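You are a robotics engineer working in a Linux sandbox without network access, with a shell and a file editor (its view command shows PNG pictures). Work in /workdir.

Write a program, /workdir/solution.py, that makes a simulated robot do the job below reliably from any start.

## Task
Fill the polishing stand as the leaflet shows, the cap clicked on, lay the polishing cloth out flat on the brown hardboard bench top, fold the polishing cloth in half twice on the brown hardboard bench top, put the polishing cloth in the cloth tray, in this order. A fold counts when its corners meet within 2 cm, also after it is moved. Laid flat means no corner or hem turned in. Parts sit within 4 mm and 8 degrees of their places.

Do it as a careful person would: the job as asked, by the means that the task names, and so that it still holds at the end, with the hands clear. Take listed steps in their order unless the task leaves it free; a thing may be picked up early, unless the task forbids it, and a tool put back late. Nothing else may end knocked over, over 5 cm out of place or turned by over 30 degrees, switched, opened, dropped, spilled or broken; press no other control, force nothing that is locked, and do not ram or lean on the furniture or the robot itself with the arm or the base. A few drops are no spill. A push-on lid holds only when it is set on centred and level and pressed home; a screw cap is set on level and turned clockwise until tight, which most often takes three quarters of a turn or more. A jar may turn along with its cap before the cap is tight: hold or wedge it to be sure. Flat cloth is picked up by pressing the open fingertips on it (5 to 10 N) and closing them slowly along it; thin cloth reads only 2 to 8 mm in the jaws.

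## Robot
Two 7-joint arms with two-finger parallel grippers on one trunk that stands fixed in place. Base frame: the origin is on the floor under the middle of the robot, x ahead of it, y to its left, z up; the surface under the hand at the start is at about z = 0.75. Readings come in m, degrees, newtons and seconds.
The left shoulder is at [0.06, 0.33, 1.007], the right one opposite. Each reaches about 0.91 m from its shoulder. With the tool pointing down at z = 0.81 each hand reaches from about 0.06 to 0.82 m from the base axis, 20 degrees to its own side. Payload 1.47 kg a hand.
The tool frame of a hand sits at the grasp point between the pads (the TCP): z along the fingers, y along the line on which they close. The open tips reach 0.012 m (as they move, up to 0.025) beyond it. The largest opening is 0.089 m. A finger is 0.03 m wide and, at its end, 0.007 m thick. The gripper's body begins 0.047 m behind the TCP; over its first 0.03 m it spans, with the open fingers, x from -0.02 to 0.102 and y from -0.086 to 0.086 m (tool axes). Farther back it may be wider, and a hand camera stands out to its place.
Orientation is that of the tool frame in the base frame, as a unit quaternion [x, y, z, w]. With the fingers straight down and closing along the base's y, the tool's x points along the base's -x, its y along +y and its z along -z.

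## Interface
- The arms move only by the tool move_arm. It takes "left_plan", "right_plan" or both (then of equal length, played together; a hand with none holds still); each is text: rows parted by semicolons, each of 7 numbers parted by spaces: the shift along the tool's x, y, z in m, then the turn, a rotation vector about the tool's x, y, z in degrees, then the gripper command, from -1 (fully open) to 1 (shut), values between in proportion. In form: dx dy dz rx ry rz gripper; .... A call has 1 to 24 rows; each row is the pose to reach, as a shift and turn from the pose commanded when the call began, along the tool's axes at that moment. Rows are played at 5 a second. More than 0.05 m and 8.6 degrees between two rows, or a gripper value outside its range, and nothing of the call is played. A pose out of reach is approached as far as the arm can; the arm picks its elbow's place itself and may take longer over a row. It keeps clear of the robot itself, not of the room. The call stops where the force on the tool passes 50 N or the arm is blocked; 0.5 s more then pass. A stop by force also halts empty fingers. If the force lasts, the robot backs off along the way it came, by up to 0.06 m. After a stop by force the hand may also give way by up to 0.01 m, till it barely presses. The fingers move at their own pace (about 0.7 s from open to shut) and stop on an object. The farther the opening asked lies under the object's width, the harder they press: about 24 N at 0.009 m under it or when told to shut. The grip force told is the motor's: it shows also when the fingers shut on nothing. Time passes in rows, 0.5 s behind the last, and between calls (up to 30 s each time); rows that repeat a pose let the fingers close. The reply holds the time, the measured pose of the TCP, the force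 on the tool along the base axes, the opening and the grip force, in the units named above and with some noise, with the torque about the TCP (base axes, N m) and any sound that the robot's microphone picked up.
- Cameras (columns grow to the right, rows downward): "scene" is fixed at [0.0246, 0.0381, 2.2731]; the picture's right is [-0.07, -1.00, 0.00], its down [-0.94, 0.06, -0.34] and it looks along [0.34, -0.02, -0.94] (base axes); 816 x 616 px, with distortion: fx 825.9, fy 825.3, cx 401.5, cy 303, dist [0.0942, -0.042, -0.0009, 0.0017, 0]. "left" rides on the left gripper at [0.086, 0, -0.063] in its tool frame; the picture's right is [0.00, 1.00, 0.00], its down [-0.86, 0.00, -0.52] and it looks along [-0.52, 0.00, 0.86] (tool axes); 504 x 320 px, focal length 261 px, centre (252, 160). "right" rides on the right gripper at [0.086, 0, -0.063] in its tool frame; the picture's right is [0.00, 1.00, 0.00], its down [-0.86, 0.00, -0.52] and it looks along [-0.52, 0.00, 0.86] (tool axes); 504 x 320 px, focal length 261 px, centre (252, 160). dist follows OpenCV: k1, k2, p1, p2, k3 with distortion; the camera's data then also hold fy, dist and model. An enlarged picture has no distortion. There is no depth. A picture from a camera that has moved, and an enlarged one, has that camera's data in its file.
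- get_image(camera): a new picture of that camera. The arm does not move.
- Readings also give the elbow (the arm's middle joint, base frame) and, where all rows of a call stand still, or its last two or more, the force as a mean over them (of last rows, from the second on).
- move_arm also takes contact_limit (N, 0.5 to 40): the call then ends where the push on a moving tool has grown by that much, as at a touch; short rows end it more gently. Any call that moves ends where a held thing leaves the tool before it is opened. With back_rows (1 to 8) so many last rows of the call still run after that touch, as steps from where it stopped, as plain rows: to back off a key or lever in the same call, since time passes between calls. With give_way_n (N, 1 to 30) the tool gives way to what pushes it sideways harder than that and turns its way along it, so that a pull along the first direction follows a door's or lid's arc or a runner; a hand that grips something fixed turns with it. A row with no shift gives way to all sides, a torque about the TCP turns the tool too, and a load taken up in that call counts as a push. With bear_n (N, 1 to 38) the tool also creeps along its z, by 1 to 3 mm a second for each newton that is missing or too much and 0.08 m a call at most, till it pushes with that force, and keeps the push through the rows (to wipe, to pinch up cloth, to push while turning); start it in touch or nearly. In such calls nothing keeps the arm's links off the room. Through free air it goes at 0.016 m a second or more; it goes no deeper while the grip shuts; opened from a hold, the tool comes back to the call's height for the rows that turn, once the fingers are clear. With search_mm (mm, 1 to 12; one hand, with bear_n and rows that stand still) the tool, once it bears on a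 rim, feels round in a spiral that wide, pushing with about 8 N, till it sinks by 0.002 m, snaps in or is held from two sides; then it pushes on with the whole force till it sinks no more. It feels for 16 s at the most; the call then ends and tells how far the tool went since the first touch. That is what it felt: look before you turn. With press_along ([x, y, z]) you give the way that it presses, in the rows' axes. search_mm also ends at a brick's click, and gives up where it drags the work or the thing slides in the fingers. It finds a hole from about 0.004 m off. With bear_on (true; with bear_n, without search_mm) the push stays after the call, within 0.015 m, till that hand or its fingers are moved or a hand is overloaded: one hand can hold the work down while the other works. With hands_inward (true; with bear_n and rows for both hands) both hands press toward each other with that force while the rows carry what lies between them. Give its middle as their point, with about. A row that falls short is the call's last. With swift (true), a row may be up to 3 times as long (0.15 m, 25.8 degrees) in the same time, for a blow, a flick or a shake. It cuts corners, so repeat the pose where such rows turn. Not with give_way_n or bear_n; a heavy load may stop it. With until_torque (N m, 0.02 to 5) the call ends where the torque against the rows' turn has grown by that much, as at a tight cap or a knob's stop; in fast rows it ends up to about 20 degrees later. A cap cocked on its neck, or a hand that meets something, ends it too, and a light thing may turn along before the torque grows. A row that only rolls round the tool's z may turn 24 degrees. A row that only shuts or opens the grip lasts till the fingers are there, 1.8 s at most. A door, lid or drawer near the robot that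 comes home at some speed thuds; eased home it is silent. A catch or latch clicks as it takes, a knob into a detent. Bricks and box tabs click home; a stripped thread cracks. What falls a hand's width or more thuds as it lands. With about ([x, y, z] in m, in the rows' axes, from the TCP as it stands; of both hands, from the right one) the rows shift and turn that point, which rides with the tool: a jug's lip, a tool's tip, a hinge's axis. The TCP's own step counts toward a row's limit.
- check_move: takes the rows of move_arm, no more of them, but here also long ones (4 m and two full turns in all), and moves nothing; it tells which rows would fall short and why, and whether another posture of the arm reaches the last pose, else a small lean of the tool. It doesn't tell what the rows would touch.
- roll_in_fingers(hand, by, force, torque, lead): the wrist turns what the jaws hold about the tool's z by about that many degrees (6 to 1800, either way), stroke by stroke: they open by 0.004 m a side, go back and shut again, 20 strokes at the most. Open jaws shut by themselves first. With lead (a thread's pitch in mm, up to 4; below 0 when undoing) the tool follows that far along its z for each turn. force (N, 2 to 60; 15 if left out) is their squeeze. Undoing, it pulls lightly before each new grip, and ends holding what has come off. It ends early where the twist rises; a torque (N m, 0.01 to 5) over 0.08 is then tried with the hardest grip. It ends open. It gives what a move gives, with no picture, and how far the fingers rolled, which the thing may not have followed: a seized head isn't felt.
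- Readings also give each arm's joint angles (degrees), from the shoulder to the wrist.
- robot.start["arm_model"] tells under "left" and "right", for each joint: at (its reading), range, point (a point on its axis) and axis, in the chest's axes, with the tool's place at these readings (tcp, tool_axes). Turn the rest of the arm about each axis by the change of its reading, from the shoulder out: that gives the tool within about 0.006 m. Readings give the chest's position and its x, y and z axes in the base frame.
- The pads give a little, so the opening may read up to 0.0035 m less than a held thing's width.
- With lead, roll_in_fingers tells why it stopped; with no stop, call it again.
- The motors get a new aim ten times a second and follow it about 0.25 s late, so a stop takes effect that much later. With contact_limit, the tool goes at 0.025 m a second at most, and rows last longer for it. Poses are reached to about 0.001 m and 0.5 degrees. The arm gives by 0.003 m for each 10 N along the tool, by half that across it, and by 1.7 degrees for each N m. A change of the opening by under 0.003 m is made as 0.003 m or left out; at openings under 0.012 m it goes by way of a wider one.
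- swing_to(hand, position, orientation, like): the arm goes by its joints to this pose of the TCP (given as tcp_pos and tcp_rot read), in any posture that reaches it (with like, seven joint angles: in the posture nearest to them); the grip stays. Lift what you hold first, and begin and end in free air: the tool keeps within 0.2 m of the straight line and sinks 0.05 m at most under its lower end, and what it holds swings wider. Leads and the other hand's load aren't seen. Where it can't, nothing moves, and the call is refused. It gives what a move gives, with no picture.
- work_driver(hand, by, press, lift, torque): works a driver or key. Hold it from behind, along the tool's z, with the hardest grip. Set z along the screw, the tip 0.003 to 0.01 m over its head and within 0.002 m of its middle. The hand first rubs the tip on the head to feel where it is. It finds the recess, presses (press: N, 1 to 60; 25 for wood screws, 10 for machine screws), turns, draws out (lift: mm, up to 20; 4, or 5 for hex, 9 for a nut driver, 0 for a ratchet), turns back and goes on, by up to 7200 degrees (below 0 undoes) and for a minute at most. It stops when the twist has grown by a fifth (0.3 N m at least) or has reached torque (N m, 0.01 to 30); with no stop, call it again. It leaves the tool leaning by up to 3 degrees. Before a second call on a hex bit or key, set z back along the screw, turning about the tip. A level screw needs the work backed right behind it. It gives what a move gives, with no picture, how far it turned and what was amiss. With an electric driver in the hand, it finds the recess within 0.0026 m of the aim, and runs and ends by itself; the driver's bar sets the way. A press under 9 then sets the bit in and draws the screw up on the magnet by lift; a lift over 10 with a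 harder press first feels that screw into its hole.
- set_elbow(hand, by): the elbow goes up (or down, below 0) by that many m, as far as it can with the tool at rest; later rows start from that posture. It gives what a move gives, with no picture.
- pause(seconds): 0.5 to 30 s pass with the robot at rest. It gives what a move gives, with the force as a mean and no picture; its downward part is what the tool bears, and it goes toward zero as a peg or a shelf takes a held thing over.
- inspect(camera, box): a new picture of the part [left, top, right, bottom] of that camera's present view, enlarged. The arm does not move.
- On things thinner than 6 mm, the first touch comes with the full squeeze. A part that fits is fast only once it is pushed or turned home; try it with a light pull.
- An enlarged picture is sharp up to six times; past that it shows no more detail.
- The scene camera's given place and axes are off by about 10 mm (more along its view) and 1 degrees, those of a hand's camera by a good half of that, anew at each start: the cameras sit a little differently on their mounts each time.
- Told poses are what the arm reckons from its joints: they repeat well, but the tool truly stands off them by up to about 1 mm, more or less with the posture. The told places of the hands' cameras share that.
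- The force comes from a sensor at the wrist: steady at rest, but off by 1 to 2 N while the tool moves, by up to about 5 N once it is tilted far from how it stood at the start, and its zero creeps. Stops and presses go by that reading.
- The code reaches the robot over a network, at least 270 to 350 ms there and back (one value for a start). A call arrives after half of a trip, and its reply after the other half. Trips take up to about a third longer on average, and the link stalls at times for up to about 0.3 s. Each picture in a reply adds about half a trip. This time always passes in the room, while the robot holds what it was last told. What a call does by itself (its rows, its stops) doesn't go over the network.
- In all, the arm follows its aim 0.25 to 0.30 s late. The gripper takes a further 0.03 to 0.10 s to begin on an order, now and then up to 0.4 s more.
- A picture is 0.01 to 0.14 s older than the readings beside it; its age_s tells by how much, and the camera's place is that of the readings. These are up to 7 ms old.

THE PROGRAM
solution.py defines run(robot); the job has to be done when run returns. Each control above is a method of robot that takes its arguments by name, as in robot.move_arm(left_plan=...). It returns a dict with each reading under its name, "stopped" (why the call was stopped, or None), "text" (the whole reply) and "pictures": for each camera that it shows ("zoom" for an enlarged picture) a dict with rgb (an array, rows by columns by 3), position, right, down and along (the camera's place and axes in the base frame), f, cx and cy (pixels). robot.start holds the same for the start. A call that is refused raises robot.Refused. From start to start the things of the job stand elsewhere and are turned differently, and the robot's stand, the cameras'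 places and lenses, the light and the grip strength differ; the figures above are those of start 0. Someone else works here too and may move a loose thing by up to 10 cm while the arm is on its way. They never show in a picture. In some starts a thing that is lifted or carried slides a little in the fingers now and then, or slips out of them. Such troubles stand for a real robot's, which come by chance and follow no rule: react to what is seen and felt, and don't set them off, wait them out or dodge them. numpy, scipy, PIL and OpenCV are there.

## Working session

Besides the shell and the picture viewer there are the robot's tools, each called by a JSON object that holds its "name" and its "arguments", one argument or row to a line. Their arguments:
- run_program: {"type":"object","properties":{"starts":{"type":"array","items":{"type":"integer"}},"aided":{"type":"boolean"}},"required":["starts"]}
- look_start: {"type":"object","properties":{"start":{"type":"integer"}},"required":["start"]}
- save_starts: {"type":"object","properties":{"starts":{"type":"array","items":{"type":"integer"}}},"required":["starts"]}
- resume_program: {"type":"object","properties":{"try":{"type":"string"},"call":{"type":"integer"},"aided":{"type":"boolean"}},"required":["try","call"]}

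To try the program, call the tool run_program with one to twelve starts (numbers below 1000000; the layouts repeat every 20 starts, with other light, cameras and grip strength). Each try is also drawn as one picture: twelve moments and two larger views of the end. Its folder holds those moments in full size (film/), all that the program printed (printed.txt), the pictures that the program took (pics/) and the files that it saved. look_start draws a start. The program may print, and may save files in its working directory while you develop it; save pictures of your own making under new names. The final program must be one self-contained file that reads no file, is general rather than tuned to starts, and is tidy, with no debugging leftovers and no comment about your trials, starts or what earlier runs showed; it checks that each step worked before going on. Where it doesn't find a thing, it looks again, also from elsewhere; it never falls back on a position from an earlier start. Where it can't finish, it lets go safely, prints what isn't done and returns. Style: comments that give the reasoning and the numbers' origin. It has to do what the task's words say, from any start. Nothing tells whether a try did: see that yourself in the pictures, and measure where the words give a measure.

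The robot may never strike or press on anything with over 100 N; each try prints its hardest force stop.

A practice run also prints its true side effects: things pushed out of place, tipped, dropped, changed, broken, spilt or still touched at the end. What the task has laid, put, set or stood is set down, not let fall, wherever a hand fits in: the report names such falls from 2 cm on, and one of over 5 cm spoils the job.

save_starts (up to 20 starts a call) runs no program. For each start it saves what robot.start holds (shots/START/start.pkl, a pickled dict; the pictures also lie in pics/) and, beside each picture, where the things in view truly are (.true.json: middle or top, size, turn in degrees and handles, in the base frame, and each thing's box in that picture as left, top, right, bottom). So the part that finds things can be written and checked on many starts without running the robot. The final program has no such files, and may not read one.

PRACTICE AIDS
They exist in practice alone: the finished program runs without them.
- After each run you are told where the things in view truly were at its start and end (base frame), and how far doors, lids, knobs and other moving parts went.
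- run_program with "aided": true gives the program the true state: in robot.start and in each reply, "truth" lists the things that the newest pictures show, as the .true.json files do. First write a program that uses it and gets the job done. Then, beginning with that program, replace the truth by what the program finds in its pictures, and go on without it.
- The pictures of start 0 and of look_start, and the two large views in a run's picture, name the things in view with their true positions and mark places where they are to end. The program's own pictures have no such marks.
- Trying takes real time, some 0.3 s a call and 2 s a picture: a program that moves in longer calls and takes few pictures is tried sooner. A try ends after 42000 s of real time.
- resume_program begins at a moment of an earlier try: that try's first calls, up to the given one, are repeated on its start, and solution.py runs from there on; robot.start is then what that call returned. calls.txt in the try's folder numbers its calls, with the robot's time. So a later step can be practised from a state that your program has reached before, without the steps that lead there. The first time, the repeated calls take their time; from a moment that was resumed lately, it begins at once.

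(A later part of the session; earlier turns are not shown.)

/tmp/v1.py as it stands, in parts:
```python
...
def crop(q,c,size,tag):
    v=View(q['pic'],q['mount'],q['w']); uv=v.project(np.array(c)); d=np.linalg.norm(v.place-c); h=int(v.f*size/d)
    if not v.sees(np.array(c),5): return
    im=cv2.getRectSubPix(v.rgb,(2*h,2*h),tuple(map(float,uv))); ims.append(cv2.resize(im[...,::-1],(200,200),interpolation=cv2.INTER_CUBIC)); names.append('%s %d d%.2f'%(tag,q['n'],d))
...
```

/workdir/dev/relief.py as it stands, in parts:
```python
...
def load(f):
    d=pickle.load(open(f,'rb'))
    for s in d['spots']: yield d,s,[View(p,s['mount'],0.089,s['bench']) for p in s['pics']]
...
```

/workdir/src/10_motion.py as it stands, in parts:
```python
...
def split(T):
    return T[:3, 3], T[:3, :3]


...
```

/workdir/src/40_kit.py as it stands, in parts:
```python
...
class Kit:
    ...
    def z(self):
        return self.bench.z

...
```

{"name": "run_program", "arguments": {
  "starts": [600,601,602,603,605,606,607,611,612,615,617,619]
}}

```text
start 600: the program ran to its end; ended at 3343 s after 1512 calls; force stops 0; side effects: none; picture: runs/112_start600/film.png
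truly, at the start (base frame, m): compound bar middle [0.442, 0.533, 0.78], turned 78.0 degrees; compound bar middle [0.609, 0.577, 0.78], turned 37.0 degrees; compound bar middle [0.295, 0.249, 0.78], turned -43.0 degrees; compound bar middle [0.41, 0.584, 0.78], turned -8.0 degrees; felt wheel middle [0.456, 0.146, 0.76], turned 99.0 degrees; felt wheel middle [0.425, 0.282, 0.76], turned 175.0 degrees; felt wheel middle [0.496, 0.577, 0.76], turned 18.0 degrees; felt wheel middle [0.351, 0.187, 0.76], turned -30.0 degrees; alloy polish middle [0.394, 0.403, 0.795], turned 81.0 degrees; polish cap middle [0.323, 0.332, 0.758], turned -37.0 degrees; polishing cloth middle [0.49, 0.037, 0.77], its own corners [[0.58, 0.094, 0.751], [0.581, -0.023, 0.751], [0.522, -0.059, 0.751], [0.341, 0.056, 0.751]], 32% lying open; brown hardboard bench top top [0.65, 0.01, 0.75], turned -90.0 degrees; polish tray top [0.58, -0.373, 0.754], turned -126.0 degrees; cloth tray middle [0.58, -0.373, 0.765], turned -126.0 degrees; polishing stand middle [0.585, 0.345, 0.769], turned -90.0 degrees
truly, at the end (base frame, m): compound bar middle [0.624, 0.437, 0.788], turned 89.0 degrees; compound bar middle [0.623, 0.395, 0.788], turned 89.0 degrees; compound bar middle [0.623, 0.353, 0.788], turned 89.0 degrees; compound bar middle [0.621, 0.311, 0.788], turned 179.0 degrees; felt wheel middle [0.555, 0.267, 0.768], turned 172.0 degrees; felt wheel middle [0.556, 0.32, 0.768], turned -131.0 degrees; felt wheel middle [0.558, 0.43, 0.768], turned 7.0 degrees; felt wheel middle [0.557, 0.375, 0.768], turned 1.0 degrees; alloy polish middle [0.619, 0.26, 0.803], turned 27.0 degrees; polish cap middle [0.619, 0.261, 0.844], turned 49.0 degrees; polishing cloth middle [0.567, -0.375,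 0.76], its own corners [[0.541, -0.273, 0.757], [0.541, -0.275, 0.755], [0.539, -0.28, 0.768], [0.542, -0.272, 0.758]], 25% lying open; brown hardboard bench top top [0.65, 0.01, 0.75], turned -90.0 degrees; polish tray top [0.58, -0.373, 0.754], turned -126.0 degrees; cloth tray middle [0.58, -0.373, 0.765], turned -126.0 degrees; polishing stand middle [0.59, 0.348, 0.769], turned -91.0 degrees

start 601: the program ran to its end; ended at 1222 s after 601 calls; force stops 0; side effects: none; picture: runs/112_start601/film.png
truly, at the start (base frame, m): compound bar middle [0.376, 0.166, 0.78], turned -146.0 degrees; compound bar middle [0.352, 0.261, 0.78], turned -15.0 degrees; compound bar middle [0.415, 0.364, 0.78], turned 7.0 degrees; compound bar middle [0.334, 0.339, 0.78], turned -82.0 degrees; felt wheel middle [0.334, 0.401, 0.76], turned 29.0 degrees; felt wheel middle [0.576, 0.568, 0.76], turned -122.0 degrees; felt wheel middle [0.481, 0.323, 0.76], turned -30.0 degrees; felt wheel middle [0.473, 0.439, 0.76], turned 69.0 degrees; alloy polish middle [0.477, 0.153, 0.795], turned 115.0 degrees; polish cap middle [0.325, 0.131, 0.758], turned 166.0 degrees; polishing cloth middle [0.536, 0.006, 0.769], its own corners [[0.611, 0.093, 0.751], [0.608, -0.05, 0.751], [0.563, -0.114, 0.751], [0.379, 0.035, 0.751]], 36% lying open; brown hardboard bench top top [0.65, 0.01, 0.75], turned -90.0 degrees; polish tray top [0.428, -0.293, 0.754], turned -99.0 degrees; cloth tray middle [0.428, -0.293, 0.765], turned -99.0 degrees; polishing stand middle [0.585, 0.345, 0.769], turned -90.0 degrees
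truly, at the end (base frame, m): compound bar middle [0.62, 0.433, 0.788], turned -92.0 degrees; compound bar middle [0.619, 0.391, 0.788], turned 89.0 degrees; compound bar middle [0.619, 0.349, 0.788], turned 88.0 degrees; compound bar middle [0.617, 0.307, 0.788], turned 178.0 degrees; felt wheel middle [0.55, 0.265, 0.768], turned -76.0 degrees; felt wheel middle [0.553, 0.372, 0.768], turned -148.0 degrees; felt wheel middle [0.55, 0.318, 0.768], turned 20.0 degrees; felt wheel middle [0.554, 0.426, 0.768], turned 73.0 degrees; alloy polish middle [0.613, 0.259, 0.803], turned 76.0 degrees; polish cap middle [0.613, 0.259, 0.844], turned 143.0 degrees; polishing cloth middle [0.428, -0.283, 0.759], its own corners [[0.487, -0.196, 0.756], [0.488, -0.198, 0.755], [0.484, -0.202, 0.767], [0.488, -0.2, 0.758]], 25% lying open; brown hardboard bench top top [0.65, 0.01, 0.75], turned -90.0 degrees; polish tray top [0.428, -0.293, 0.754], turned -99.0 degrees; cloth tray middle [0.428, -0.293, 0.765], turned -99.0 degrees; polishing stand middle [0.586, 0.345, 0.769], turned -92.0 degrees

start 602: the program ran to its end; ended at 1079 s after 491 calls; force stops 0; side effects: none; picture: runs/112_start602/film.png
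truly, at the start (base frame, m): compound bar middle [0.384, 0.306, 0.78], turned 156.0 degrees; compound bar middle [0.293, 0.133, 0.78], turned -13.0 degrees; compound bar middle [0.417, 0.435, 0.78], turned -173.0 degrees; compound bar middle [0.439, 0.339, 0.78], turned 47.0 degrees; felt wheel middle [0.284, 0.351, 0.76], turned 2.0 degrees; felt wheel middle [0.262, 0.441, 0.76], turned 70.0 degrees; felt wheel middle [0.357, 0.238, 0.76], turned 174.0 degrees; felt wheel middle [0.421, 0.231, 0.76], turned 72.0 degrees; alloy polish middle [0.274, 0.597, 0.795], turned 76.0 degrees; polish cap middle [0.362, 0.391, 0.758], turned -22.0 degrees; polishing cloth middle [0.411, 0.026, 0.769], its own corners [[0.511, 0.065, 0.751], [0.498, -0.041, 0.751], [0.397, -0.094, 0.751], [0.267, 0.09, 0.751]], 34% lying open; brown hardboard bench top top [0.6, 0.06, 0.75], turned -90.0 degrees; polish tray top [0.493, -0.309, 0.754], turned -114.0 degrees; polishing stand middle [0.535, 0.395, 0.769], turned -90.0 degrees; leaflet middle [0.741, 0.331, 0.883], turned -96.0 degrees; cloth tray middle [0.493, -0.309, 0.765], turned -114.0 degrees
truly, at the end (base frame, m): compound bar middle [0.568, 0.484, 0.788], turned -180.0 degrees; compound bar middle [0.568, 0.442, 0.788], turned 91.0 degrees; compound bar middle [0.569, 0.4, 0.788], turned -90.0 degrees; compound bar middle [0.569, 0.357, 0.788], turned -180.0 degrees; felt wheel middle [0.502, 0.474, 0.768], turned 8.0 degrees; felt wheel middle [0.502, 0.366, 0.768], turned 90.0 degrees; felt wheel middle [0.502, 0.313, 0.768], turned 118.0 degrees; felt wheel middle [0.502, 0.42, 0.768], turned 82.0 degrees; alloy polish middle [0.568, 0.308, 0.803], turned 85.0 degrees; polish cap middle [0.568, 0.308,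 0.844], turned -41.0 degrees; polishing cloth middle [0.49, -0.301, 0.759], its own corners [[0.457, -0.206, 0.761], [0.461, -0.197, 0.755], [0.462, -0.2, 0.757], [0.46, -0.201, 0.757]], 26% lying open; brown hardboard bench top top [0.6, 0.06, 0.75], turned -90.0 degrees; polish tray top [0.493, -0.309, 0.754], turned -114.0 degrees; polishing stand middle [0.536, 0.394, 0.769], turned -90.0 degrees; cloth tray middle [0.493, -0.309, 0.765], turned -114.0 degrees; leaflet middle [0.741, 0.331, 0.883], turned -96.0 degrees

start 603: the program ran to its end; ended at 2074 s after 922 calls; force stops 0; side effects: none; picture: runs/112_start603/film.png
truly, at the start (base frame, m): compound bar middle [0.377, 0.318, 0.78], turned 40.0 degrees; compound bar middle [0.371, 0.194, 0.78], turned -43.0 degrees; compound bar middle [0.505, 0.621, 0.78], turned 14.0 degrees; compound bar middle [0.426, 0.42, 0.78], turned 31.0 degrees; felt wheel middle [0.303, 0.637, 0.76], turned 72.0 degrees; felt wheel middle [0.313, 0.381, 0.76], turned 169.0 degrees; felt wheel middle [0.434, 0.57, 0.76], turned 46.0 degrees; felt wheel middle [0.439, 0.23, 0.76], turned 81.0 degrees; alloy polish middle [0.341, 0.562, 0.795], turned -25.0 degrees; polish cap middle [0.402, 0.478, 0.758], turned -77.0 degrees; polishing cloth middle [0.417, 0.137, 0.771], its own corners [[0.5, 0.193, 0.751], [0.469, 0.068, 0.751], [0.414, 0.043, 0.751], [0.296, 0.131, 0.764]], 25% lying open; brown hardboard bench top top [0.6, 0.11, 0.75], turned -90.0 degrees; polish tray top [0.542, -0.213, 0.754], turned -96.0 degrees; polishing stand middle [0.535, 0.445, 0.769], turned -90.0 degrees; leaflet middle [0.741, 0.493, 0.883], turned -94.0 degrees; cloth tray middle [0.542, -0.213, 0.765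], turned -96.0 degrees
truly, at the end (base frame, m): compound bar middle [0.568, 0.531, 0.788], turned 0.0 degrees; compound bar middle [0.568, 0.49, 0.788], turned 90.0 degrees; compound bar middle [0.567, 0.448, 0.788], turned 90.0 degrees; compound bar middle [0.568, 0.405, 0.788], turned 90.0 degrees; felt wheel middle [0.501, 0.362, 0.768], turned 44.0 degrees; felt wheel middle [0.503, 0.523, 0.768], turned -175.0 degrees; felt wheel middle [0.502, 0.469, 0.768], turned 32.0 degrees; felt wheel middle [0.501, 0.416, 0.768], turned 169.0 degrees; alloy polish middle [0.565, 0.356, 0.803], turned -3.0 degrees; polish cap middle [0.565, 0.356, 0.844], turned -63.0 degrees; polishing cloth middle [0.54, -0.2, 0.759], its own corners [[0.471, -0.12, 0.756], [0.472, -0.118, 0.755], [0.476, -0.12, 0.764], [0.47, -0.121, 0.758]], 26% lying open; brown hardboard bench top top [0.6, 0.11, 0.75], turned -90.0 degrees; polish tray top [0.542, -0.213, 0.754], turned -96.0 degrees; polishing stand middle [0.536, 0.442, 0.769], turned -90.0 degrees; cloth tray middle [0.542, -0.213, 0.765], turned -96.0 degrees; leaflet middle [0.741, 0.493, 0.883], turned -94.0 degrees

start 605: the program ran to its end; ended at 979 s after 462 calls; force stops 0; side effects: none; picture: runs/112_start605/film.png
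truly, at the start (base frame, m): compound bar middle [0.476, 0.135, 0.78], turned -154.0 degrees; compound bar middle [0.464, 0.548, 0.78], turned 51.0 degrees; compound bar middle [0.582, 0.198, 0.78], turned 176.0 degrees; compound bar middle [0.34, 0.375, 0.78], turned 147.0 degrees; felt wheel middle [0.39, 0.219, 0.76], turned 108.0 degrees; felt wheel middle [0.314, 0.454, 0.76], turned 84.0 degrees; felt wheel middle [0.458, 0.311, 0.76], turned 75.0 degrees; felt wheel middle [0.385, 0.154, 0.76], turned -176.0 degrees; alloy polish middle [0.416, 0.419, 0.795], turned 104.0 degrees; polish cap middle [0.488, 0.396, 0.758], turned 169.0 degrees; polishing cloth middle [0.559, -0.01, 0.77], its own corners [[0.633, 0.065, 0.751], [0.632, -0.064, 0.751], [0.575, -0.136, 0.769], [0.405, 0.049, 0.751]], 38% lying open; brown hardboard bench top top [0.65, 0.01, 0.75], turned -90.0 degrees; polish tray top [0.486, -0.284, 0.754], turned -73.0 degrees; cloth tray middle [0.486, -0.284, 0.765], turned -73.0 degrees; polishing stand middle [0.585, 0.345, 0.769], turned -90.0 degrees
truly, at the end (base frame, m): compound bar middle [0.617, 0.432, 0.788], turned -90.0 degrees; compound bar middle [0.618, 0.39, 0.788], turned 90.0 degrees; compound bar middle [0.618, 0.347, 0.788], turned -90.0 degrees; compound bar middle [0.618, 0.305, 0.788], turned 90.0 degrees; felt wheel middle [0.552, 0.37, 0.768], turned 125.0 degrees; felt wheel middle [0.551, 0.26, 0.768], turned 141.0 degrees; felt wheel middle [0.551, 0.315, 0.768], turned 116.0 degrees; felt wheel middle [0.552, 0.423, 0.768], turned 151.0 degrees; alloy polish middle [0.616, 0.256, 0.803], turned 23.0 degrees; polish cap middle [0.616, 0.256, 0.844], turned 168.0 degrees; polishing cloth middle [0.498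, -0.302, 0.759], its own corners [[0.529, -0.202, 0.758], [0.531, -0.2, 0.756], [0.533, -0.212, 0.761], [0.533, -0.204, 0.758]], 26% lying open; brown hardboard bench top top [0.65, 0.01, 0.75], turned -90.0 degrees; cloth tray middle [0.494, -0.31, 0.765], turned -73.0 degrees; polishing stand middle [0.585, 0.342, 0.769], turned -90.0 degrees

start 606: the program ran to its end; ended at 3503 s after 1614 calls; force stops 0; side effects: none; picture: runs/112_start606/film.png
truly, at the start (base frame, m): compound bar middle [0.348, 0.623, 0.78], turned -122.0 degrees; compound bar middle [0.427, 0.589, 0.78], turned 112.0 degrees; compound bar middle [0.408, 0.483, 0.78], turned 10.0 degrees; compound bar middle [0.413, 0.437, 0.78], turned 6.0 degrees; felt wheel middle [0.525, 0.611, 0.76], turned -13.0 degrees; felt wheel middle [0.499, 0.686, 0.76], turned 5.0 degrees; felt wheel middle [0.485, 0.492, 0.76], turned -177.0 degrees; felt wheel middle [0.451, 0.374, 0.76], turned -154.0 degrees; alloy polish middle [0.36, 0.356, 0.795], turned 46.0 degrees; polish cap middle [0.656, 0.755, 0.758], turned 175.0 degrees; polishing cloth middle [0.516, 0.191, 0.768], its own corners [[0.612, 0.216, 0.756], [0.615, 0.12, 0.751], [0.533, 0.084, 0.751], [0.367, 0.232, 0.751]], 34% lying open; brown hardboard bench top top [0.7, 0.21, 0.75], turned -90.0 degrees; polish tray top [0.621, -0.076, 0.754], turned -86.0 degrees; cloth tray middle [0.621, -0.076, 0.765], turned -86.0 degrees; polishing stand middle [0.635, 0.545, 0.769], turned -90.0 degrees
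truly, at the end (base frame, m): compound bar middle [0.664, 0.635, 0.788], turned -180.0 degrees; compound bar middle [0.664, 0.593, 0.788], turned -179.0 degrees; compound bar middle [0.664, 0.552, 0.788], turned 1.0 degrees; compound bar middle [0.665, 0.51, 0.788], turned 91.0 degrees; felt wheel middle [0.599, 0.464, 0.768], turned 0.0 degrees; felt wheel middle [0.598, 0.572, 0.768], turned -27.0 degrees; felt wheel middle [0.598, 0.518, 0.768], turned -156.0 degrees; felt wheel middle [0.597, 0.626, 0.768], turned -146.0 degrees; alloy polish middle [0.664, 0.46, 0.803], turned 97.0 degrees; polish cap middle [0.664, 0.46, 0.844], turned 120.0 degrees; polishing cloth middle [0.624, -0.095, 0.761], its own corners [[0.538, -0.035, 0.761], [0.539, -0.043, 0.769], [0.54, -0.044, 0.77], [0.541, -0.034, 0.759]], 25% lying open; brown hardboard bench top top [0.7, 0.21, 0.75], turned -90.0 degrees; polish tray top [0.623, -0.1, 0.754], turned -85.0 degrees; polishing stand middle [0.633, 0.545, 0.769], turned -90.0 degrees

start 607: the program ran to its end; ended at 922 s after 431 calls; force stops 0; side effects: none; picture: runs/112_start607/film.png
truly, at the start (base frame, m): compound bar middle [0.485, 0.385, 0.78], turned -56.0 degrees; compound bar middle [0.446, 0.717, 0.78], turned -19.0 degrees; compound bar middle [0.314, 0.28, 0.78], turned 150.0 degrees; compound bar middle [0.436, 0.546, 0.78], turned -9.0 degrees; felt wheel middle [0.314, 0.473, 0.76], turned 2.0 degrees; felt wheel middle [0.284, 0.585, 0.76], turned -15.0 degrees; felt wheel middle [0.307, 0.703, 0.76], turned -1.0 degrees; felt wheel middle [0.537, 0.319, 0.76], turned -156.0 degrees; alloy polish middle [0.368, 0.538, 0.795], turned -138.0 degrees; polish cap middle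 [0.404, 0.625, 0.758], turned 141.0 degrees; polishing cloth middle [0.467, 0.185, 0.768], its own corners [[0.57, 0.223, 0.757], [0.56, 0.111, 0.751], [0.467, 0.08, 0.751], [0.322, 0.223, 0.751]], 32% lying open; brown hardboard bench top top [0.6, 0.21, 0.75], turned -90.0 degrees; polish tray top [0.414, -0.181, 0.754], turned -70.0 degrees; cloth tray middle [0.414, -0.181, 0.765], turned -70.0 degrees
truly, at the end (base frame, m): compound bar middle [0.569, 0.632, 0.788], turned -91.0 degrees; compound bar middle [0.569, 0.588, 0.788], turned 0.0 degrees; compound bar middle [0.569, 0.546, 0.788], turned -90.0 degrees; compound bar middle [0.569, 0.504, 0.788], turned 90.0 degrees; felt wheel middle [0.502, 0.461, 0.768], turned 171.0 degrees; felt wheel middle [0.502, 0.514, 0.768], turned -65.0 degrees; felt wheel middle [0.503, 0.622, 0.768], turned -34.0 degrees; felt wheel middle [0.503, 0.568, 0.768], turned 171.0 degrees; alloy polish middle [0.567, 0.455, 0.803], turned -112.0 degrees; polish cap middle [0.567, 0.455, 0.844], turned 114.0 degrees; polishing cloth middle [0.414, -0.182, 0.76], its own corners [[0.446, -0.087, 0.761], [0.451, -0.082, 0.755], [0.448, -0.081, 0.756], [0.446, -0.084, 0.758]], 26% lying open; brown hardboard bench top top [0.6, 0.21, 0.75], turned -90.0 degrees; polish tray top [0.414, -0.181, 0.754], turned -70.0 degrees; polishing stand middle [0.537, 0.541, 0.769], turned -90.0 degrees; cloth tray middle [0.414, -0.181, 0.765], turned -70.0 degrees; leaflet middle [0.735, 0.509, 0.883], turned -89.0 degrees

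start 611: the program ran to its end; ended at 867 s after 409 calls; force stops 0; side effects: none; picture: runs/112_start611/film.png
truly, at the start (base frame, m): compound bar middle [0.473, 0.491, 0.78], turned -85.0 degrees; compound bar middle [0.423, 0.314, 0.78], turned -127.0 degrees; compound bar middle [0.491, 0.552, 0.78], turned 77.0 degrees; compound bar middle [0.547, 0.11, 0.78], turned 89.0 degrees; felt wheel middle [0.472, 0.388, 0.76], turned 21.0 degrees; felt wheel middle [0.398, 0.23, 0.76], turned 30.0 degrees; felt wheel middle [0.501, 0.322, 0.76], turned 135.0 degrees; felt wheel middle [0.42, 0.446, 0.76], turned 78.0 degrees; alloy polish middle [0.496, 0.256, 0.795], turned -126.0 degrees; polish cap middle [0.558, 0.498, 0.758], turned -88.0 degrees; polishing cloth middle [0.62, -0.005, 0.769], its own corners [[0.706, 0.045, 0.751], [0.702, -0.069, 0.751], [0.629, -0.136, 0.757], [0.482, -0.007, 0.751]], 30% lying open; polish tray top [0.563, -0.327, 0.754], turned -82.0 degrees; cloth tray middle [0.563, -0.327, 0.765], turned -82.0 degrees; polishing stand middle [0.635, 0.345, 0.769], turned -90.0 degrees
truly, at the end (base frame, m): compound bar middle [0.67, 0.438, 0.788], turned -92.0 degrees; compound bar middle [0.669, 0.396, 0.788], turned -92.0 degrees; compound bar middle [0.668, 0.354, 0.788], turned 178.0 degrees; compound bar middle [0.667, 0.311, 0.788], turned 88.0 degrees; felt wheel middle [0.6, 0.323, 0.768], turned 61.0 degrees; felt wheel middle [0.603, 0.376, 0.768], turned 66.0 degrees; felt wheel middle [0.604, 0.431, 0.768], turned 105.0 degrees; felt wheel middle [0.599, 0.268, 0.768], turned 103.0 degrees; alloy polish middle [0.663, 0.262, 0.803], turned -59.0 degrees; polish cap middle [0.663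, 0.262, 0.844], turned -97.0 degrees; polishing cloth middle [0.56, -0.317, 0.759], its own corners [[0.607, -0.229, 0.76], [0.61, -0.224, 0.755], [0.607, -0.223, 0.756], [0.607, -0.224, 0.758]], 26% lying open; brown hardboard bench top top [0.7, 0.01, 0.75], turned -90.0 degrees; cloth tray middle [0.563, -0.327, 0.765], turned -82.0 degrees; polishing stand middle [0.636, 0.349, 0.769], turned -92.0 degrees

start 612: the program ran to its end; ended at 2026 s after 943 calls; force stops 0; side effects: none; picture: runs/112_start612/film.png
truly, at the start (base frame, m): compound bar middle [0.347, 0.571, 0.78], turned -26.0 degrees; compound bar middle [0.557, 0.21, 0.78], turned 146.0 degrees; compound bar middle [0.43, 0.653, 0.78], turned 96.0 degrees; compound bar middle [0.45, 0.315, 0.78], turned -106.0 degrees; felt wheel middle [0.394, 0.27, 0.76], turned -135.0 degrees; felt wheel middle [0.292, 0.574, 0.76], turned -66.0 degrees; felt wheel middle [0.539, 0.631, 0.76], turned 145.0 degrees; felt wheel middle [0.337, 0.423, 0.76], turned -63.0 degrees; alloy polish middle [0.452, 0.498, 0.795], turned -24.0 degrees; polish cap middle [0.324, 0.228, 0.758], turned 74.0 degrees; polishing cloth middle [0.477, 0.126, 0.769], its own corners [[0.566, 0.188, 0.763], [0.559, 0.083, 0.751], [0.518, 0.03, 0.751], [0.308, 0.136, 0.753]], 32% lying open; brown hardboard bench top top [0.65, 0.11, 0.75], turned -90.0 degrees; polish tray top [0.52, -0.229, 0.754], turned -94.0 degrees; cloth tray middle [0.52, -0.229, 0.765], turned -94.0 degrees
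truly, at the end (base frame, m): compound bar middle [0.616, 0.535, 0.788], turned -90.0 degrees; compound bar middle [0.617, 0.493, 0.788], turned -180.0 degrees; compound bar middle [0.617, 0.451, 0.788], turned -180.0 degrees; compound bar middle [0.618, 0.41, 0.788], turned 0.0 degrees; felt wheel middle [0.55, 0.418, 0.768], turned -84.0 degrees; felt wheel middle [0.551, 0.364, 0.768], turned 157.0 degrees; felt wheel middle [0.551, 0.471, 0.768], turned 108.0 degrees; felt wheel middle [0.55, 0.526, 0.768], turned -83.0 degrees; alloy polish middle [0.615, 0.358, 0.803], turned 15.0 degrees; polish cap middle [0.615, 0.358, 0.844], turned 45.0 degrees; polishing cloth middle [0.531, -0.214, 0.76], its own corners [[0.478, -0.132, 0.765], [0.471, -0.129, 0.763], [0.472, -0.128, 0.756], [0.473, -0.126, 0.755]], 26% lying open; brown hardboard bench top top [0.65, 0.11, 0.75], turned -90.0 degrees; polish tray top [0.52, -0.229, 0.754], turned -94.0 degrees; polishing stand middle [0.585, 0.445, 0.769], turned -90.0 degrees; cloth tray middle [0.52, -0.229, 0.765], turned -94.0 degrees

start 615: the program ran to its end; ended at 1312 s after 582 calls; force stops 0; side effects: none; picture: runs/112_start615/film.png
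truly, at the start (base frame, m): compound bar middle [0.279, 0.45, 0.78], turned -176.0 degrees; compound bar middle [0.435, 0.383, 0.78], turned 17.0 degrees; compound bar middle [0.312, 0.347, 0.78], turned -71.0 degrees; compound bar middle [0.426, 0.254, 0.78], turned -132.0 degrees; felt wheel middle [0.504, 0.512, 0.76], turned 179.0 degrees; felt wheel middle [0.558, 0.113, 0.76], turned -154.0 degrees; felt wheel middle [0.317, 0.272, 0.76], turned -82.0 degrees; felt wheel middle [0.37, 0.379, 0.76], turned -164.0 degrees; alloy polish middle [0.31, 0.12, 0.795], turned 35.0 degrees; polish cap middle [0.439, 0.565, 0.758], turned -136.0 degrees; polishing cloth middle [0.486, -0.035, 0.77], its own corners [[0.562, 0.034, 0.751], [0.602, -0.061, 0.751], [0.501, -0.171, 0.771], [0.363, 0.015, 0.751]], 36% lying open; brown hardboard bench top top [0.6, 0.01, 0.75], turned -90.0 degrees; polish tray top [0.538, -0.281, 0.754], turned -70.0 degrees; cloth tray middle [0.538, -0.281, 0.765], turned -70.0 degrees; polishing stand middle [0.535, 0.345, 0.769], turned -90.0 degrees; leaflet middle [0.763, 0.248, 0.883], turned -88.0 degrees
truly, at the end (base frame, m): compound bar middle [0.579, 0.428, 0.788], turned 172.0 degrees; compound bar middle [0.573, 0.386, 0.788], turned 82.0 degrees; compound bar middle [0.566, 0.345, 0.788], turned -8.0 degrees; compound bar middle [0.561, 0.301, 0.788], turned 172.0 degrees; felt wheel middle [0.504, 0.374, 0.768], turned 151.0 degrees; felt wheel middle [0.489, 0.267, 0.768], turned -135.0 degrees; felt wheel middle [0.511, 0.428, 0.768], turned -64.0 degrees; felt wheel middle [0.496, 0.32, 0.768], turned -140.0 degrees; alloy polish middle [0.552, 0.253, 0.803], turned -145.0 degrees; polish cap middle [0.552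, 0.253, 0.844], turned -168.0 degrees; polishing cloth middle [0.537, -0.287, 0.758], its own corners [[0.577, -0.197, 0.756], [0.577, -0.19, 0.761], [0.573, -0.19, 0.761], [0.575, -0.194, 0.755]], 27% lying open; brown hardboard bench top top [0.6, 0.01, 0.75], turned -90.0 degrees; polish tray top [0.546, -0.305, 0.754], turned -70.0 degrees; polishing stand middle [0.534, 0.343, 0.769], turned -98.0 degrees; cloth tray middle [0.546, -0.305, 0.765], turned -70.0 degrees

start 617: the program ran to its end; ended at 1040 s after 478 calls; force stops 0; side effects: none; picture: runs/112_start617/film.png
truly, at the start (base frame, m): compound bar middle [0.586, 0.358, 0.78], turned -7.0 degrees; compound bar middle [0.41, 0.544, 0.78], turned 149.0 degrees; compound bar middle [0.568, 0.488, 0.78], turned 112.0 degrees; compound bar middle [0.531, 0.309, 0.78], turned -156.0 degrees; felt wheel middle [0.439, 0.435, 0.76], turned 137.0 degrees; felt wheel middle [0.614, 0.226, 0.76], turned -83.0 degrees; felt wheel middle [0.403, 0.179, 0.76], turned 118.0 degrees; felt wheel middle [0.518, 0.185, 0.76], turned 65.0 degrees; alloy polish middle [0.509, 0.408, 0.795], turned -85.0 degrees; polish cap middle [0.561, 0.594, 0.758], turned -78.0 degrees; polishing cloth middle [0.585, 0.097, 0.772], its own corners [[0.683, 0.113, 0.751], [0.63, 0.017, 0.751], [0.592, 0.004, 0.751], [0.459, 0.139, 0.751]], 28% lying open; brown hardboard bench top top [0.75, 0.06, 0.75], turned -90.0 degrees; polish tray top [0.706, -0.192, 0.754], turned -96.0 degrees; polishing stand middle [0.685, 0.395, 0.769], turned -90.0 degrees; cloth tray middle [0.706, -0.192, 0.765], turned -96.0 degrees
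truly, at the end (base frame, m): compound bar middle [0.717, 0.487, 0.788], turned 0.0 degrees; compound bar middle [0.717, 0.445, 0.788], turned -179.0 degrees; compound bar middle [0.718, 0.404, 0.788], turned 180.0 degrees; compound bar middle [0.718, 0.362, 0.788], turned -90.0 degrees; felt wheel middle [0.651, 0.315, 0.768], turned 7.0 degrees; felt wheel middle [0.65, 0.37, 0.768], turned -21.0 degrees; felt wheel middle [0.651, 0.424, 0.768], turned 138.0 degrees; felt wheel middle [0.65, 0.478, 0.768], turned 75.0 degrees; alloy polish middle [0.716, 0.311, 0.803], turned -150.0 degrees; polish cap middle [0.716, 0.311, 0.844], turned 167.0 degrees; polishing cloth middle [0.707, -0.205, 0.759], its own corners [[0.657, -0.114, 0.757], [0.653, -0.113, 0.755], [0.652, -0.123, 0.768], [0.653, -0.118, 0.757]], 26% lying open; brown hardboard bench top top [0.75, 0.06, 0.75], turned -90.0 degrees; polish tray top [0.703, -0.217, 0.754], turned -96.0 degrees

start 619: the program ran to its end; ended at 2479 s after 1144 calls; force stops 0; side effects: none; picture: runs/112_start619/film.png
truly, at the start (base frame, m): compound bar middle [0.55, 0.543, 0.78], turned -8.0 degrees; compound bar middle [0.305, 0.213, 0.78], turned 46.0 degrees; compound bar middle [0.398, 0.193, 0.78], turned 40.0 degrees; compound bar middle [0.274, 0.264, 0.78], turned 65.0 degrees; felt wheel middle [0.405, 0.256, 0.76], turned 162.0 degrees; felt wheel middle [0.378, 0.542, 0.76], turned -130.0 degrees; felt wheel middle [0.274, 0.461, 0.76], turned 86.0 degrees; felt wheel middle [0.408, 0.353, 0.76], turned -154.0 degrees; alloy polish middle [0.343, 0.454, 0.795], turned -44.0 degrees; polish cap middle [0.323, 0.337, 0.758], turned -80.0 degrees; polishing cloth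 middle [0.443, 0.037, 0.77], its own corners [[0.526, 0.095, 0.751], [0.534, -0.018, 0.751], [0.471, -0.085, 0.751], [0.29, 0.097, 0.751]], 39% lying open; brown hardboard bench top top [0.6, 0.06, 0.75], turned -90.0 degrees; polish tray top [0.471, -0.352, 0.754], turned -75.0 degrees; polishing stand middle [0.535, 0.395, 0.769], turned -90.0 degrees
truly, at the end (base frame, m): compound bar middle [0.565, 0.488, 0.788], turned -91.0 degrees; compound bar middle [0.564, 0.445, 0.788], turned 179.0 degrees; compound bar middle [0.563, 0.403, 0.788], turned 179.0 degrees; compound bar middle [0.563, 0.362, 0.788], turned 179.0 degrees; felt wheel middle [0.497, 0.426, 0.768], turned 177.0 degrees; felt wheel middle [0.499, 0.479, 0.768], turned -151.0 degrees; felt wheel middle [0.496, 0.318, 0.768], turned 101.0 degrees; felt wheel middle [0.497, 0.371, 0.768], turned -113.0 degrees; alloy polish middle [0.561, 0.312, 0.803], turned -127.0 degrees; polish cap middle [0.561, 0.312, 0.844], turned -77.0 degrees; polishing cloth middle [0.476, -0.355, 0.763], its own corners [[0.519, -0.261, 0.762], [0.515, -0.264, 0.759], [0.527, -0.264, 0.755], [0.517, -0.264, 0.763]], 24% lying open; brown hardboard bench top top [0.6, 0.06, 0.75], turned -90.0 degrees; polish tray top [0.471, -0.352, 0.754], turned -75.0 degrees; cloth tray middle [0.471, -0.352, 0.765], turned -75.0 degrees; polishing stand middle [0.532, 0.398, 0.769], turned -91.0 degrees
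```

```bash
cd /workdir; python3 - <<'E'
import numpy as np, itertools
C={600:[[0.541,-0.273,0.757],[0.541,-0.275,0.755],[0.539,-0.28,0.768],[0.542,-0.272,0.758]],
601:[[0.487,-0.196,0.756],[0.488,-0.198,0.755],[0.484,-0.202,0.767],[0.488,-0.2,0.758]],
602:[[0.457,-0.206,0.761],[0.461,-0.197,0.755],[0.462,-0.2,0.757],[0.46,-0.201,0.757]],
603:[[0.471,-0.12,0.756],[0.472,-0.118,0.755],[0.476,-0.12,0.764],[0.47,-0.121,0.758]],
605:[[0.529,-0.202,0.758],[0.531,-0.2,0.756],[0.533,-0.212,0.761],[0.533,-0.204,0.758]],
606:[[0.538,-0.035,0.761],[0.539,-0.043,0.769],[0.54,-0.044,0.77],[0.541,-0.034,0.759]],
607:[[0.446,-0.087,0.761],[0.451,-0.082,0.755],[0.448,-0.081,0.756],[0.446,-0.084,0.758]],
611:[[0.607,-0.229,0.76],[0.61,-0.224,0.755],[0.607,-0.223,0.756],[0.607,-0.224,0.758]],
612:[[0.478,-0.132,0.765],[0.471,-0.129,0.763],[0.472,-0.128,0.756],[0.473,-0.126,0.755]],
615:[[0.577,-0.197,0.756],[0.577,-0.19,0.761],[0.573,-0.19,0.761],[0.575,-0.194,0.755]],
617:[[0.657,-0.114,0.757],[0.653,-0.113,0.755],[0.652,-0.123,0.768],[0.653,-0.118,0.757]],
619:[[0.519,-0.261,0.762],[0.515,-0.264,0.759],[0.527,-0.264,0.755],[0.517,-0.264,0.763]]}
print({k:float(round(1000*max(np.linalg.norm(np.subtract(a,b)) for a,b in itertools.combinations(c,2)),1)) for k,c in C.items()})
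M=np.array([[32,90],[32,48],[32,5],[32,-37],[-34,-81],[-34,-27],[-34,27],[-34,81],[30,-86]])
D={600:([(.624,.437),(.623,.395),(.623,.353),(.621,.311)],[(.555,.267),(.556,.32),(.558,.43),(.557,.375)],(.619,.26),(.59,.348,-91)),
601:([(.62,.433),(.619,.391),(.619,.349),(.617,.307)],[(.55,.265),(.553,.372),(.55,.318),(.554,.426)],(.613,.259),(.586,.345,-92)),
602:([(.568,.484),(.568,.442),(.569,.4),(.569,.357)],[(.502,.474),(.502,.366),(.502,.313),(.502,.42)],(.568,.308),(.536,.394,-90)),
603:([(.568,.531),(.568,.49),(.567,.448),(.568,.405)],[(.501,.362),(.503,.523),(.502,.469),(.501,.416)],(.565,.356),(.536,.442,-90)),
605:([(.617,.432),(.618,.39),(.618,.347),(.618,.305)],[(.552,.37),(.551,.26),(.551,.315),(.552,.423)],(.616,.256),(.585,.342,-90)),
606:([(.664,.635),(.664,.593),(.664,.552),(.665,.51)],[(.599,.464),(.598,.572),(.598,.518),(.597,.626)],(.664,.46),(.633,.545,-90)),
607:([(.569,.632),(.569,.588),(.569,.546),(.569,.504)],[(.502,.461),(.502,.514),(.503,.622),(.503,.568)],(.567,.455),(.537,.541,-90)),
611:([(.67,.438),(.669,.396),(.668,.354),(.667,.311)],[(.6,.323),(.603,.376),(.604,.431),(.599,.268)],(.663,.262),(.636,.349,-92)),
612:([(.616,.535),(.617,.493),(.617,.451),(.618,.41)],[(.55,.418),(.551,.364),(.551,.471),(.55,.526)],(.615,.358),(.585,.445,-90)),
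615:([(.579,.428),(.573,.386),(.566,.345),(.561,.301)],[(.504,.374),(.489,.267),(.511,.428),(.496,.32)],(.552,.253),(.534,.343,-98)),
617:([(.717,.487),(.717,.445),(.718,.404),(.718,.362)],[(.651,.315),(.65,.37),(.651,.424),(.65,.478)],(.716,.311),(.685,.397,-90)),
619:([(.565,.488),(.564,.445),(.563,.403),(.563,.362)],[(.497,.426),(.499,.479),(.496,.318),(.497,.371)],(.561,.312),(.532,.398,-91))}
for k,(b,w,bo,s) in D.items():
    a=np.radians(s[2]+90); R=np.array([[np.cos(a),np.sin(a)],[-np.sin(a),np.cos(a)]]); f=lambda p:R@(np.array(p[:2])-s[:2])*1000
    print(k,'%.1f'%np.linalg.norm(np.array([f(p) for p in b]+sorted([f(p) for p in w],key=lambda q:q[1])+[f(bo)])-M,axis=1).max(),end='; ')
import glob
from PIL import Image, ImageDraw
T=[]
for d in sorted(glob.glob('runs/112_start*')):
    im=Image.open(sorted(glob.glob(d+'/film/*.png'))[-1]).convert('RGB'); w,h=im.size
    im=im.crop((0,0,int(w*0.92),int(h*0.9))).resize((500,370),Image.LANCZOS); ImageDraw.Draw(im).text((4,4),d[-3:]); T.append(im)
M=Image.new('RGB',(2000,1110))
for i,t in enumerate(T): M.paste(t,(500*(i%4),370*(i//4)))
M.save('/tmp/ends.png')
E
echo; cat runs/112_start*/printed.txt | wc -c; timeout 500 python3 dev/flatcheck.py 112 >/dev/null; cmp solution.py runs/112_start600/solution.py && echo same file
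```

```text
{600: 14.1, 601: 13.3, 602: 11.5, 603: 10.0, 605: 13.2, 606: 14.9, 607: 9.3, 611: 7.7, 612: 12.7, 615: 9.5, 617: 16.4, 619: 12.8}
600 1.7; 601 1.6; 602 2.0; 603 1.4; 605 1.4; 606 2.2; 607 1.4; 611 1.3; 612 2.2; 615 1.6; 617 2.2; 619 1.6; 
0
same file
```

View /tmp/flat_112.png

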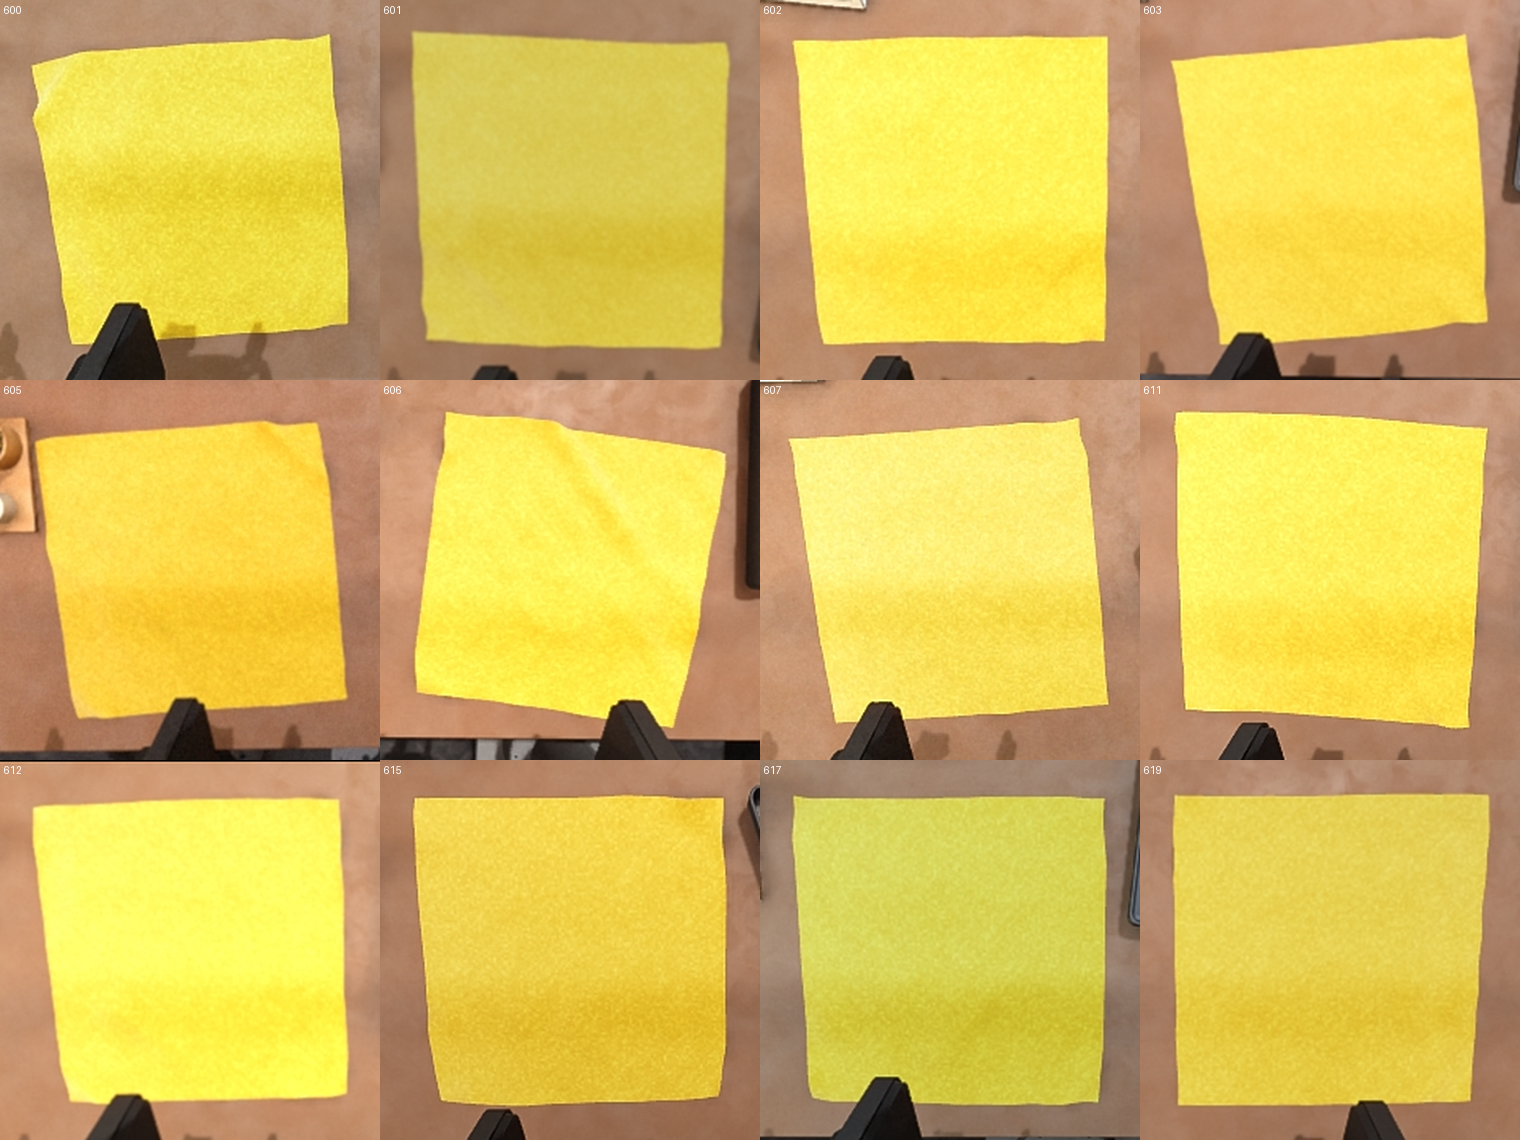

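View /tmp/ends.png

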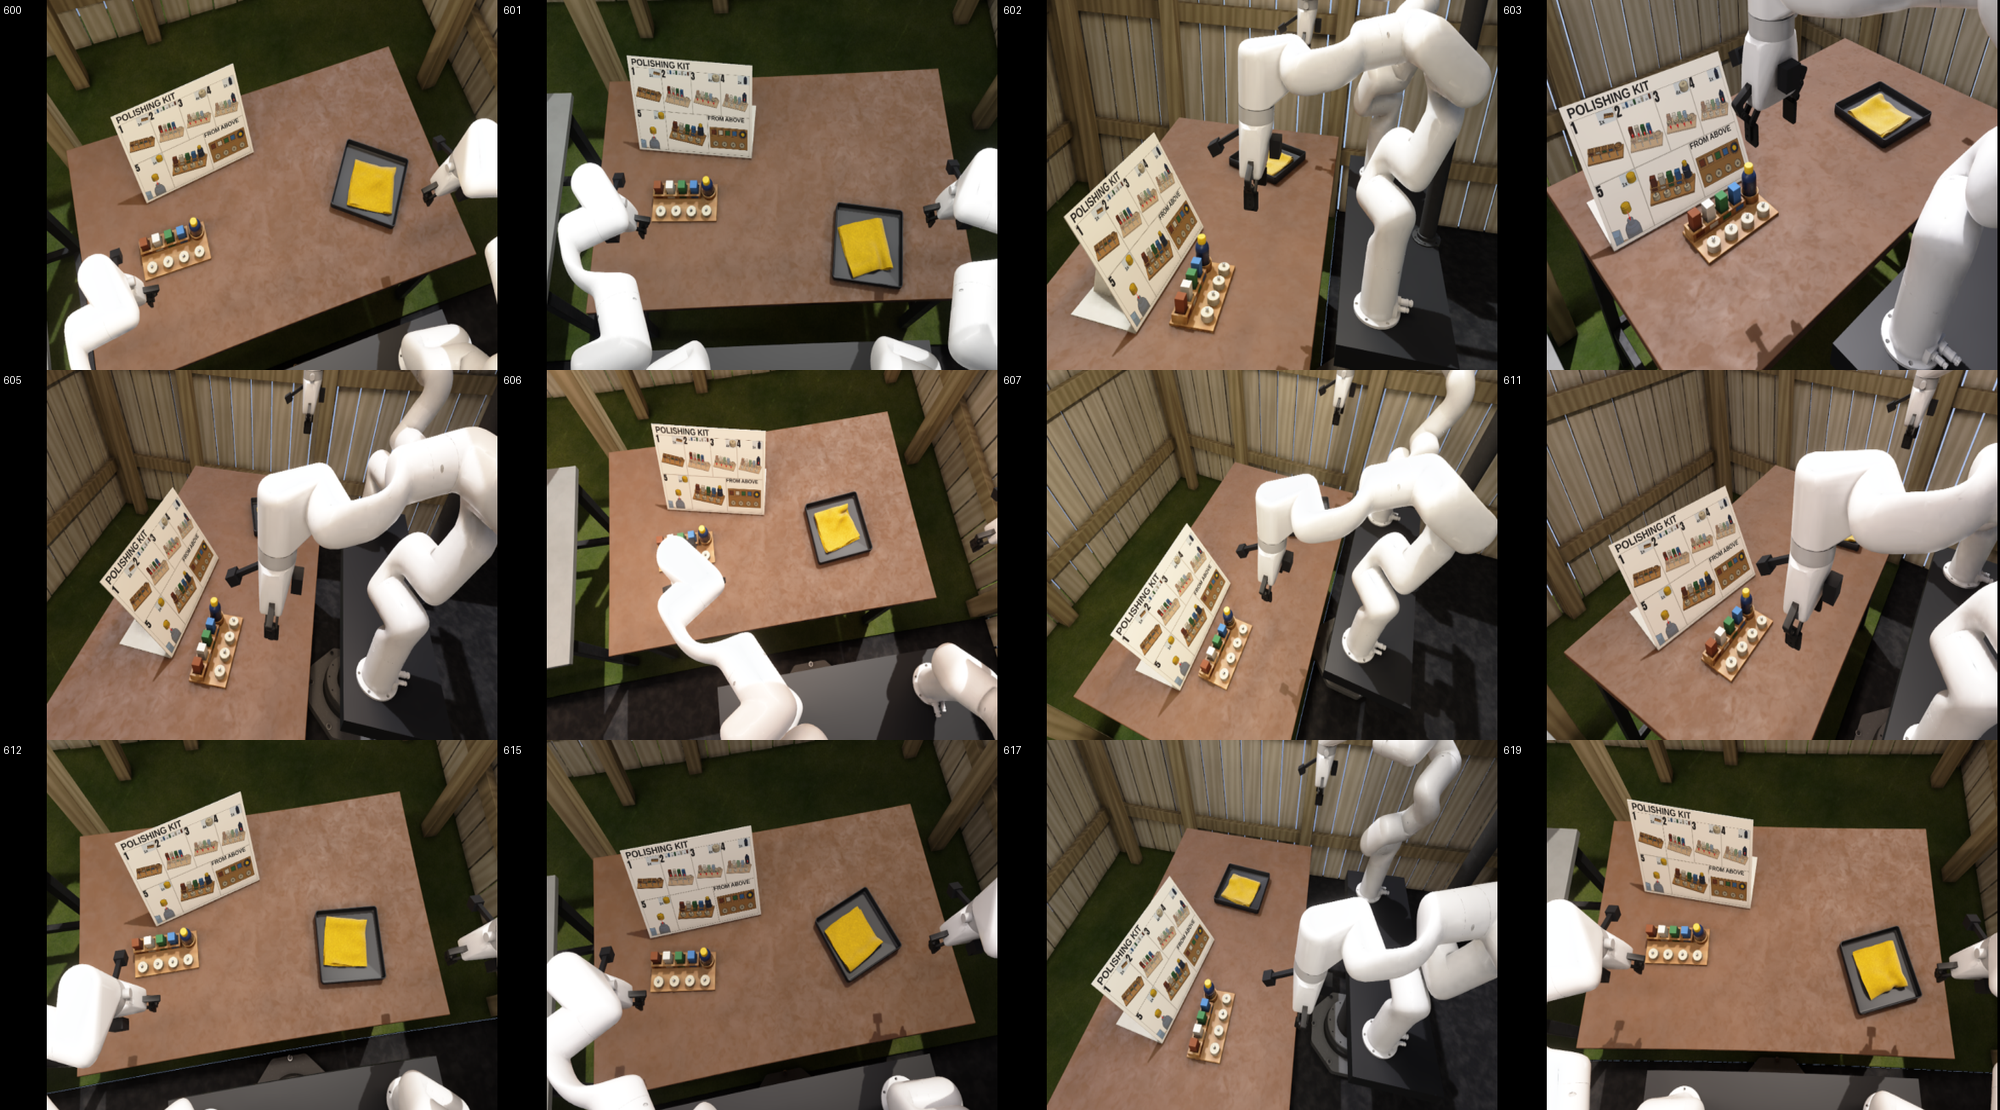

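```bash
cd /workdir; python3 - <<'E'
import glob,os,json,numpy as np
from PIL import Image, ImageDraw
num=lambda f:int(os.path.basename(f).split('_')[0])
for d in sorted(glob.glob('runs/112_start*')):
    clock={int(l.split()[0]):float(l.split()[1]) for l in open(d+'/calls.txt') if l.split()[0].isdigit()}
    end=min(num(f) for f in glob.glob(d+'/pics/*_right.png') if num(f)>0)
    hi=[num(f) for f in sorted(glob.glob(d+'/pics/*_left.png'),key=num) if 0<num(f)<end and json.load(open(f[:-4]+'.json'))['position'][2]>1.12]
    groups=[n for i,n in enumerate(hi) if i==0 or n-hi[i-1]>8]
    print(d[-3:],'fill ends call',end,'at %.0f s'%clock[end],'overviews at',groups)
E
```

```text
600 fill ends call 562 at 1352 s overviews at [5, 41, 87, 120, 208, 237, 351, 418, 473]
601 fill ends call 297 at 603 s overviews at [5, 134, 170]
602 fill ends call 365 at 827 s overviews at [5, 43, 214, 244, 310]
603 fill ends call 258 at 584 s overviews at [5, 41]
605 fill ends call 236 at 488 s overviews at [5]
606 fill ends call 322 at 710 s overviews at [5, 43, 151, 182]
607 fill ends call 229 at 501 s overviews at [5]
611 fill ends call 227 at 485 s overviews at [5]
612 fill ends call 260 at 590 s overviews at [5, 42]
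615 fill ends call 324 at 779 s overviews at [5, 212]
617 fill ends call 299 at 673 s overviews at [5, 41, 208]
619 fill ends call 700 at 1515 s overviews at [5, 41, 201, 230, 394, 436, 618, 646]
```

```bash
cd /workdir; python3 - <<'E'
import glob,os,json,numpy as np,cv2
from PIL import Image, ImageDraw
num=lambda f:int(os.path.basename(f).split('_')[0])
G={600:[87,120,208,351,418,473],601:[134,170],602:[214,310],606:[151],615:[212],617:[208],619:[201,394,618]}
T=[]
for k,ns in G.items():
    d=f'runs/112_start{k}'
    for n in ns:
        fs=[f for f in sorted(glob.glob(d+'/pics/*_left.png'),key=num) if n<=num(f)<n+16]
        def sc(f):
            j=json.load(open(f[:-4]+'.json')); return abs(j['right'][0])+(j['position'][2]<1.12)*9
        f=min(fs,key=sc); im=Image.open(f).convert('RGB').resize((480,305)); ImageDraw.Draw(im).text((3,3),'%d call %d'%(k,num(f)),fill=(255,0,0)); T.append(im)
M=Image.new('RGB',(1920,305*((len(T)+3)//4)))
for i,t in enumerate(T): M.paste(t,(480*(i%4),305*(i//4)))
M.save('/tmp/z.png')
E
```

```text
(no output)
```

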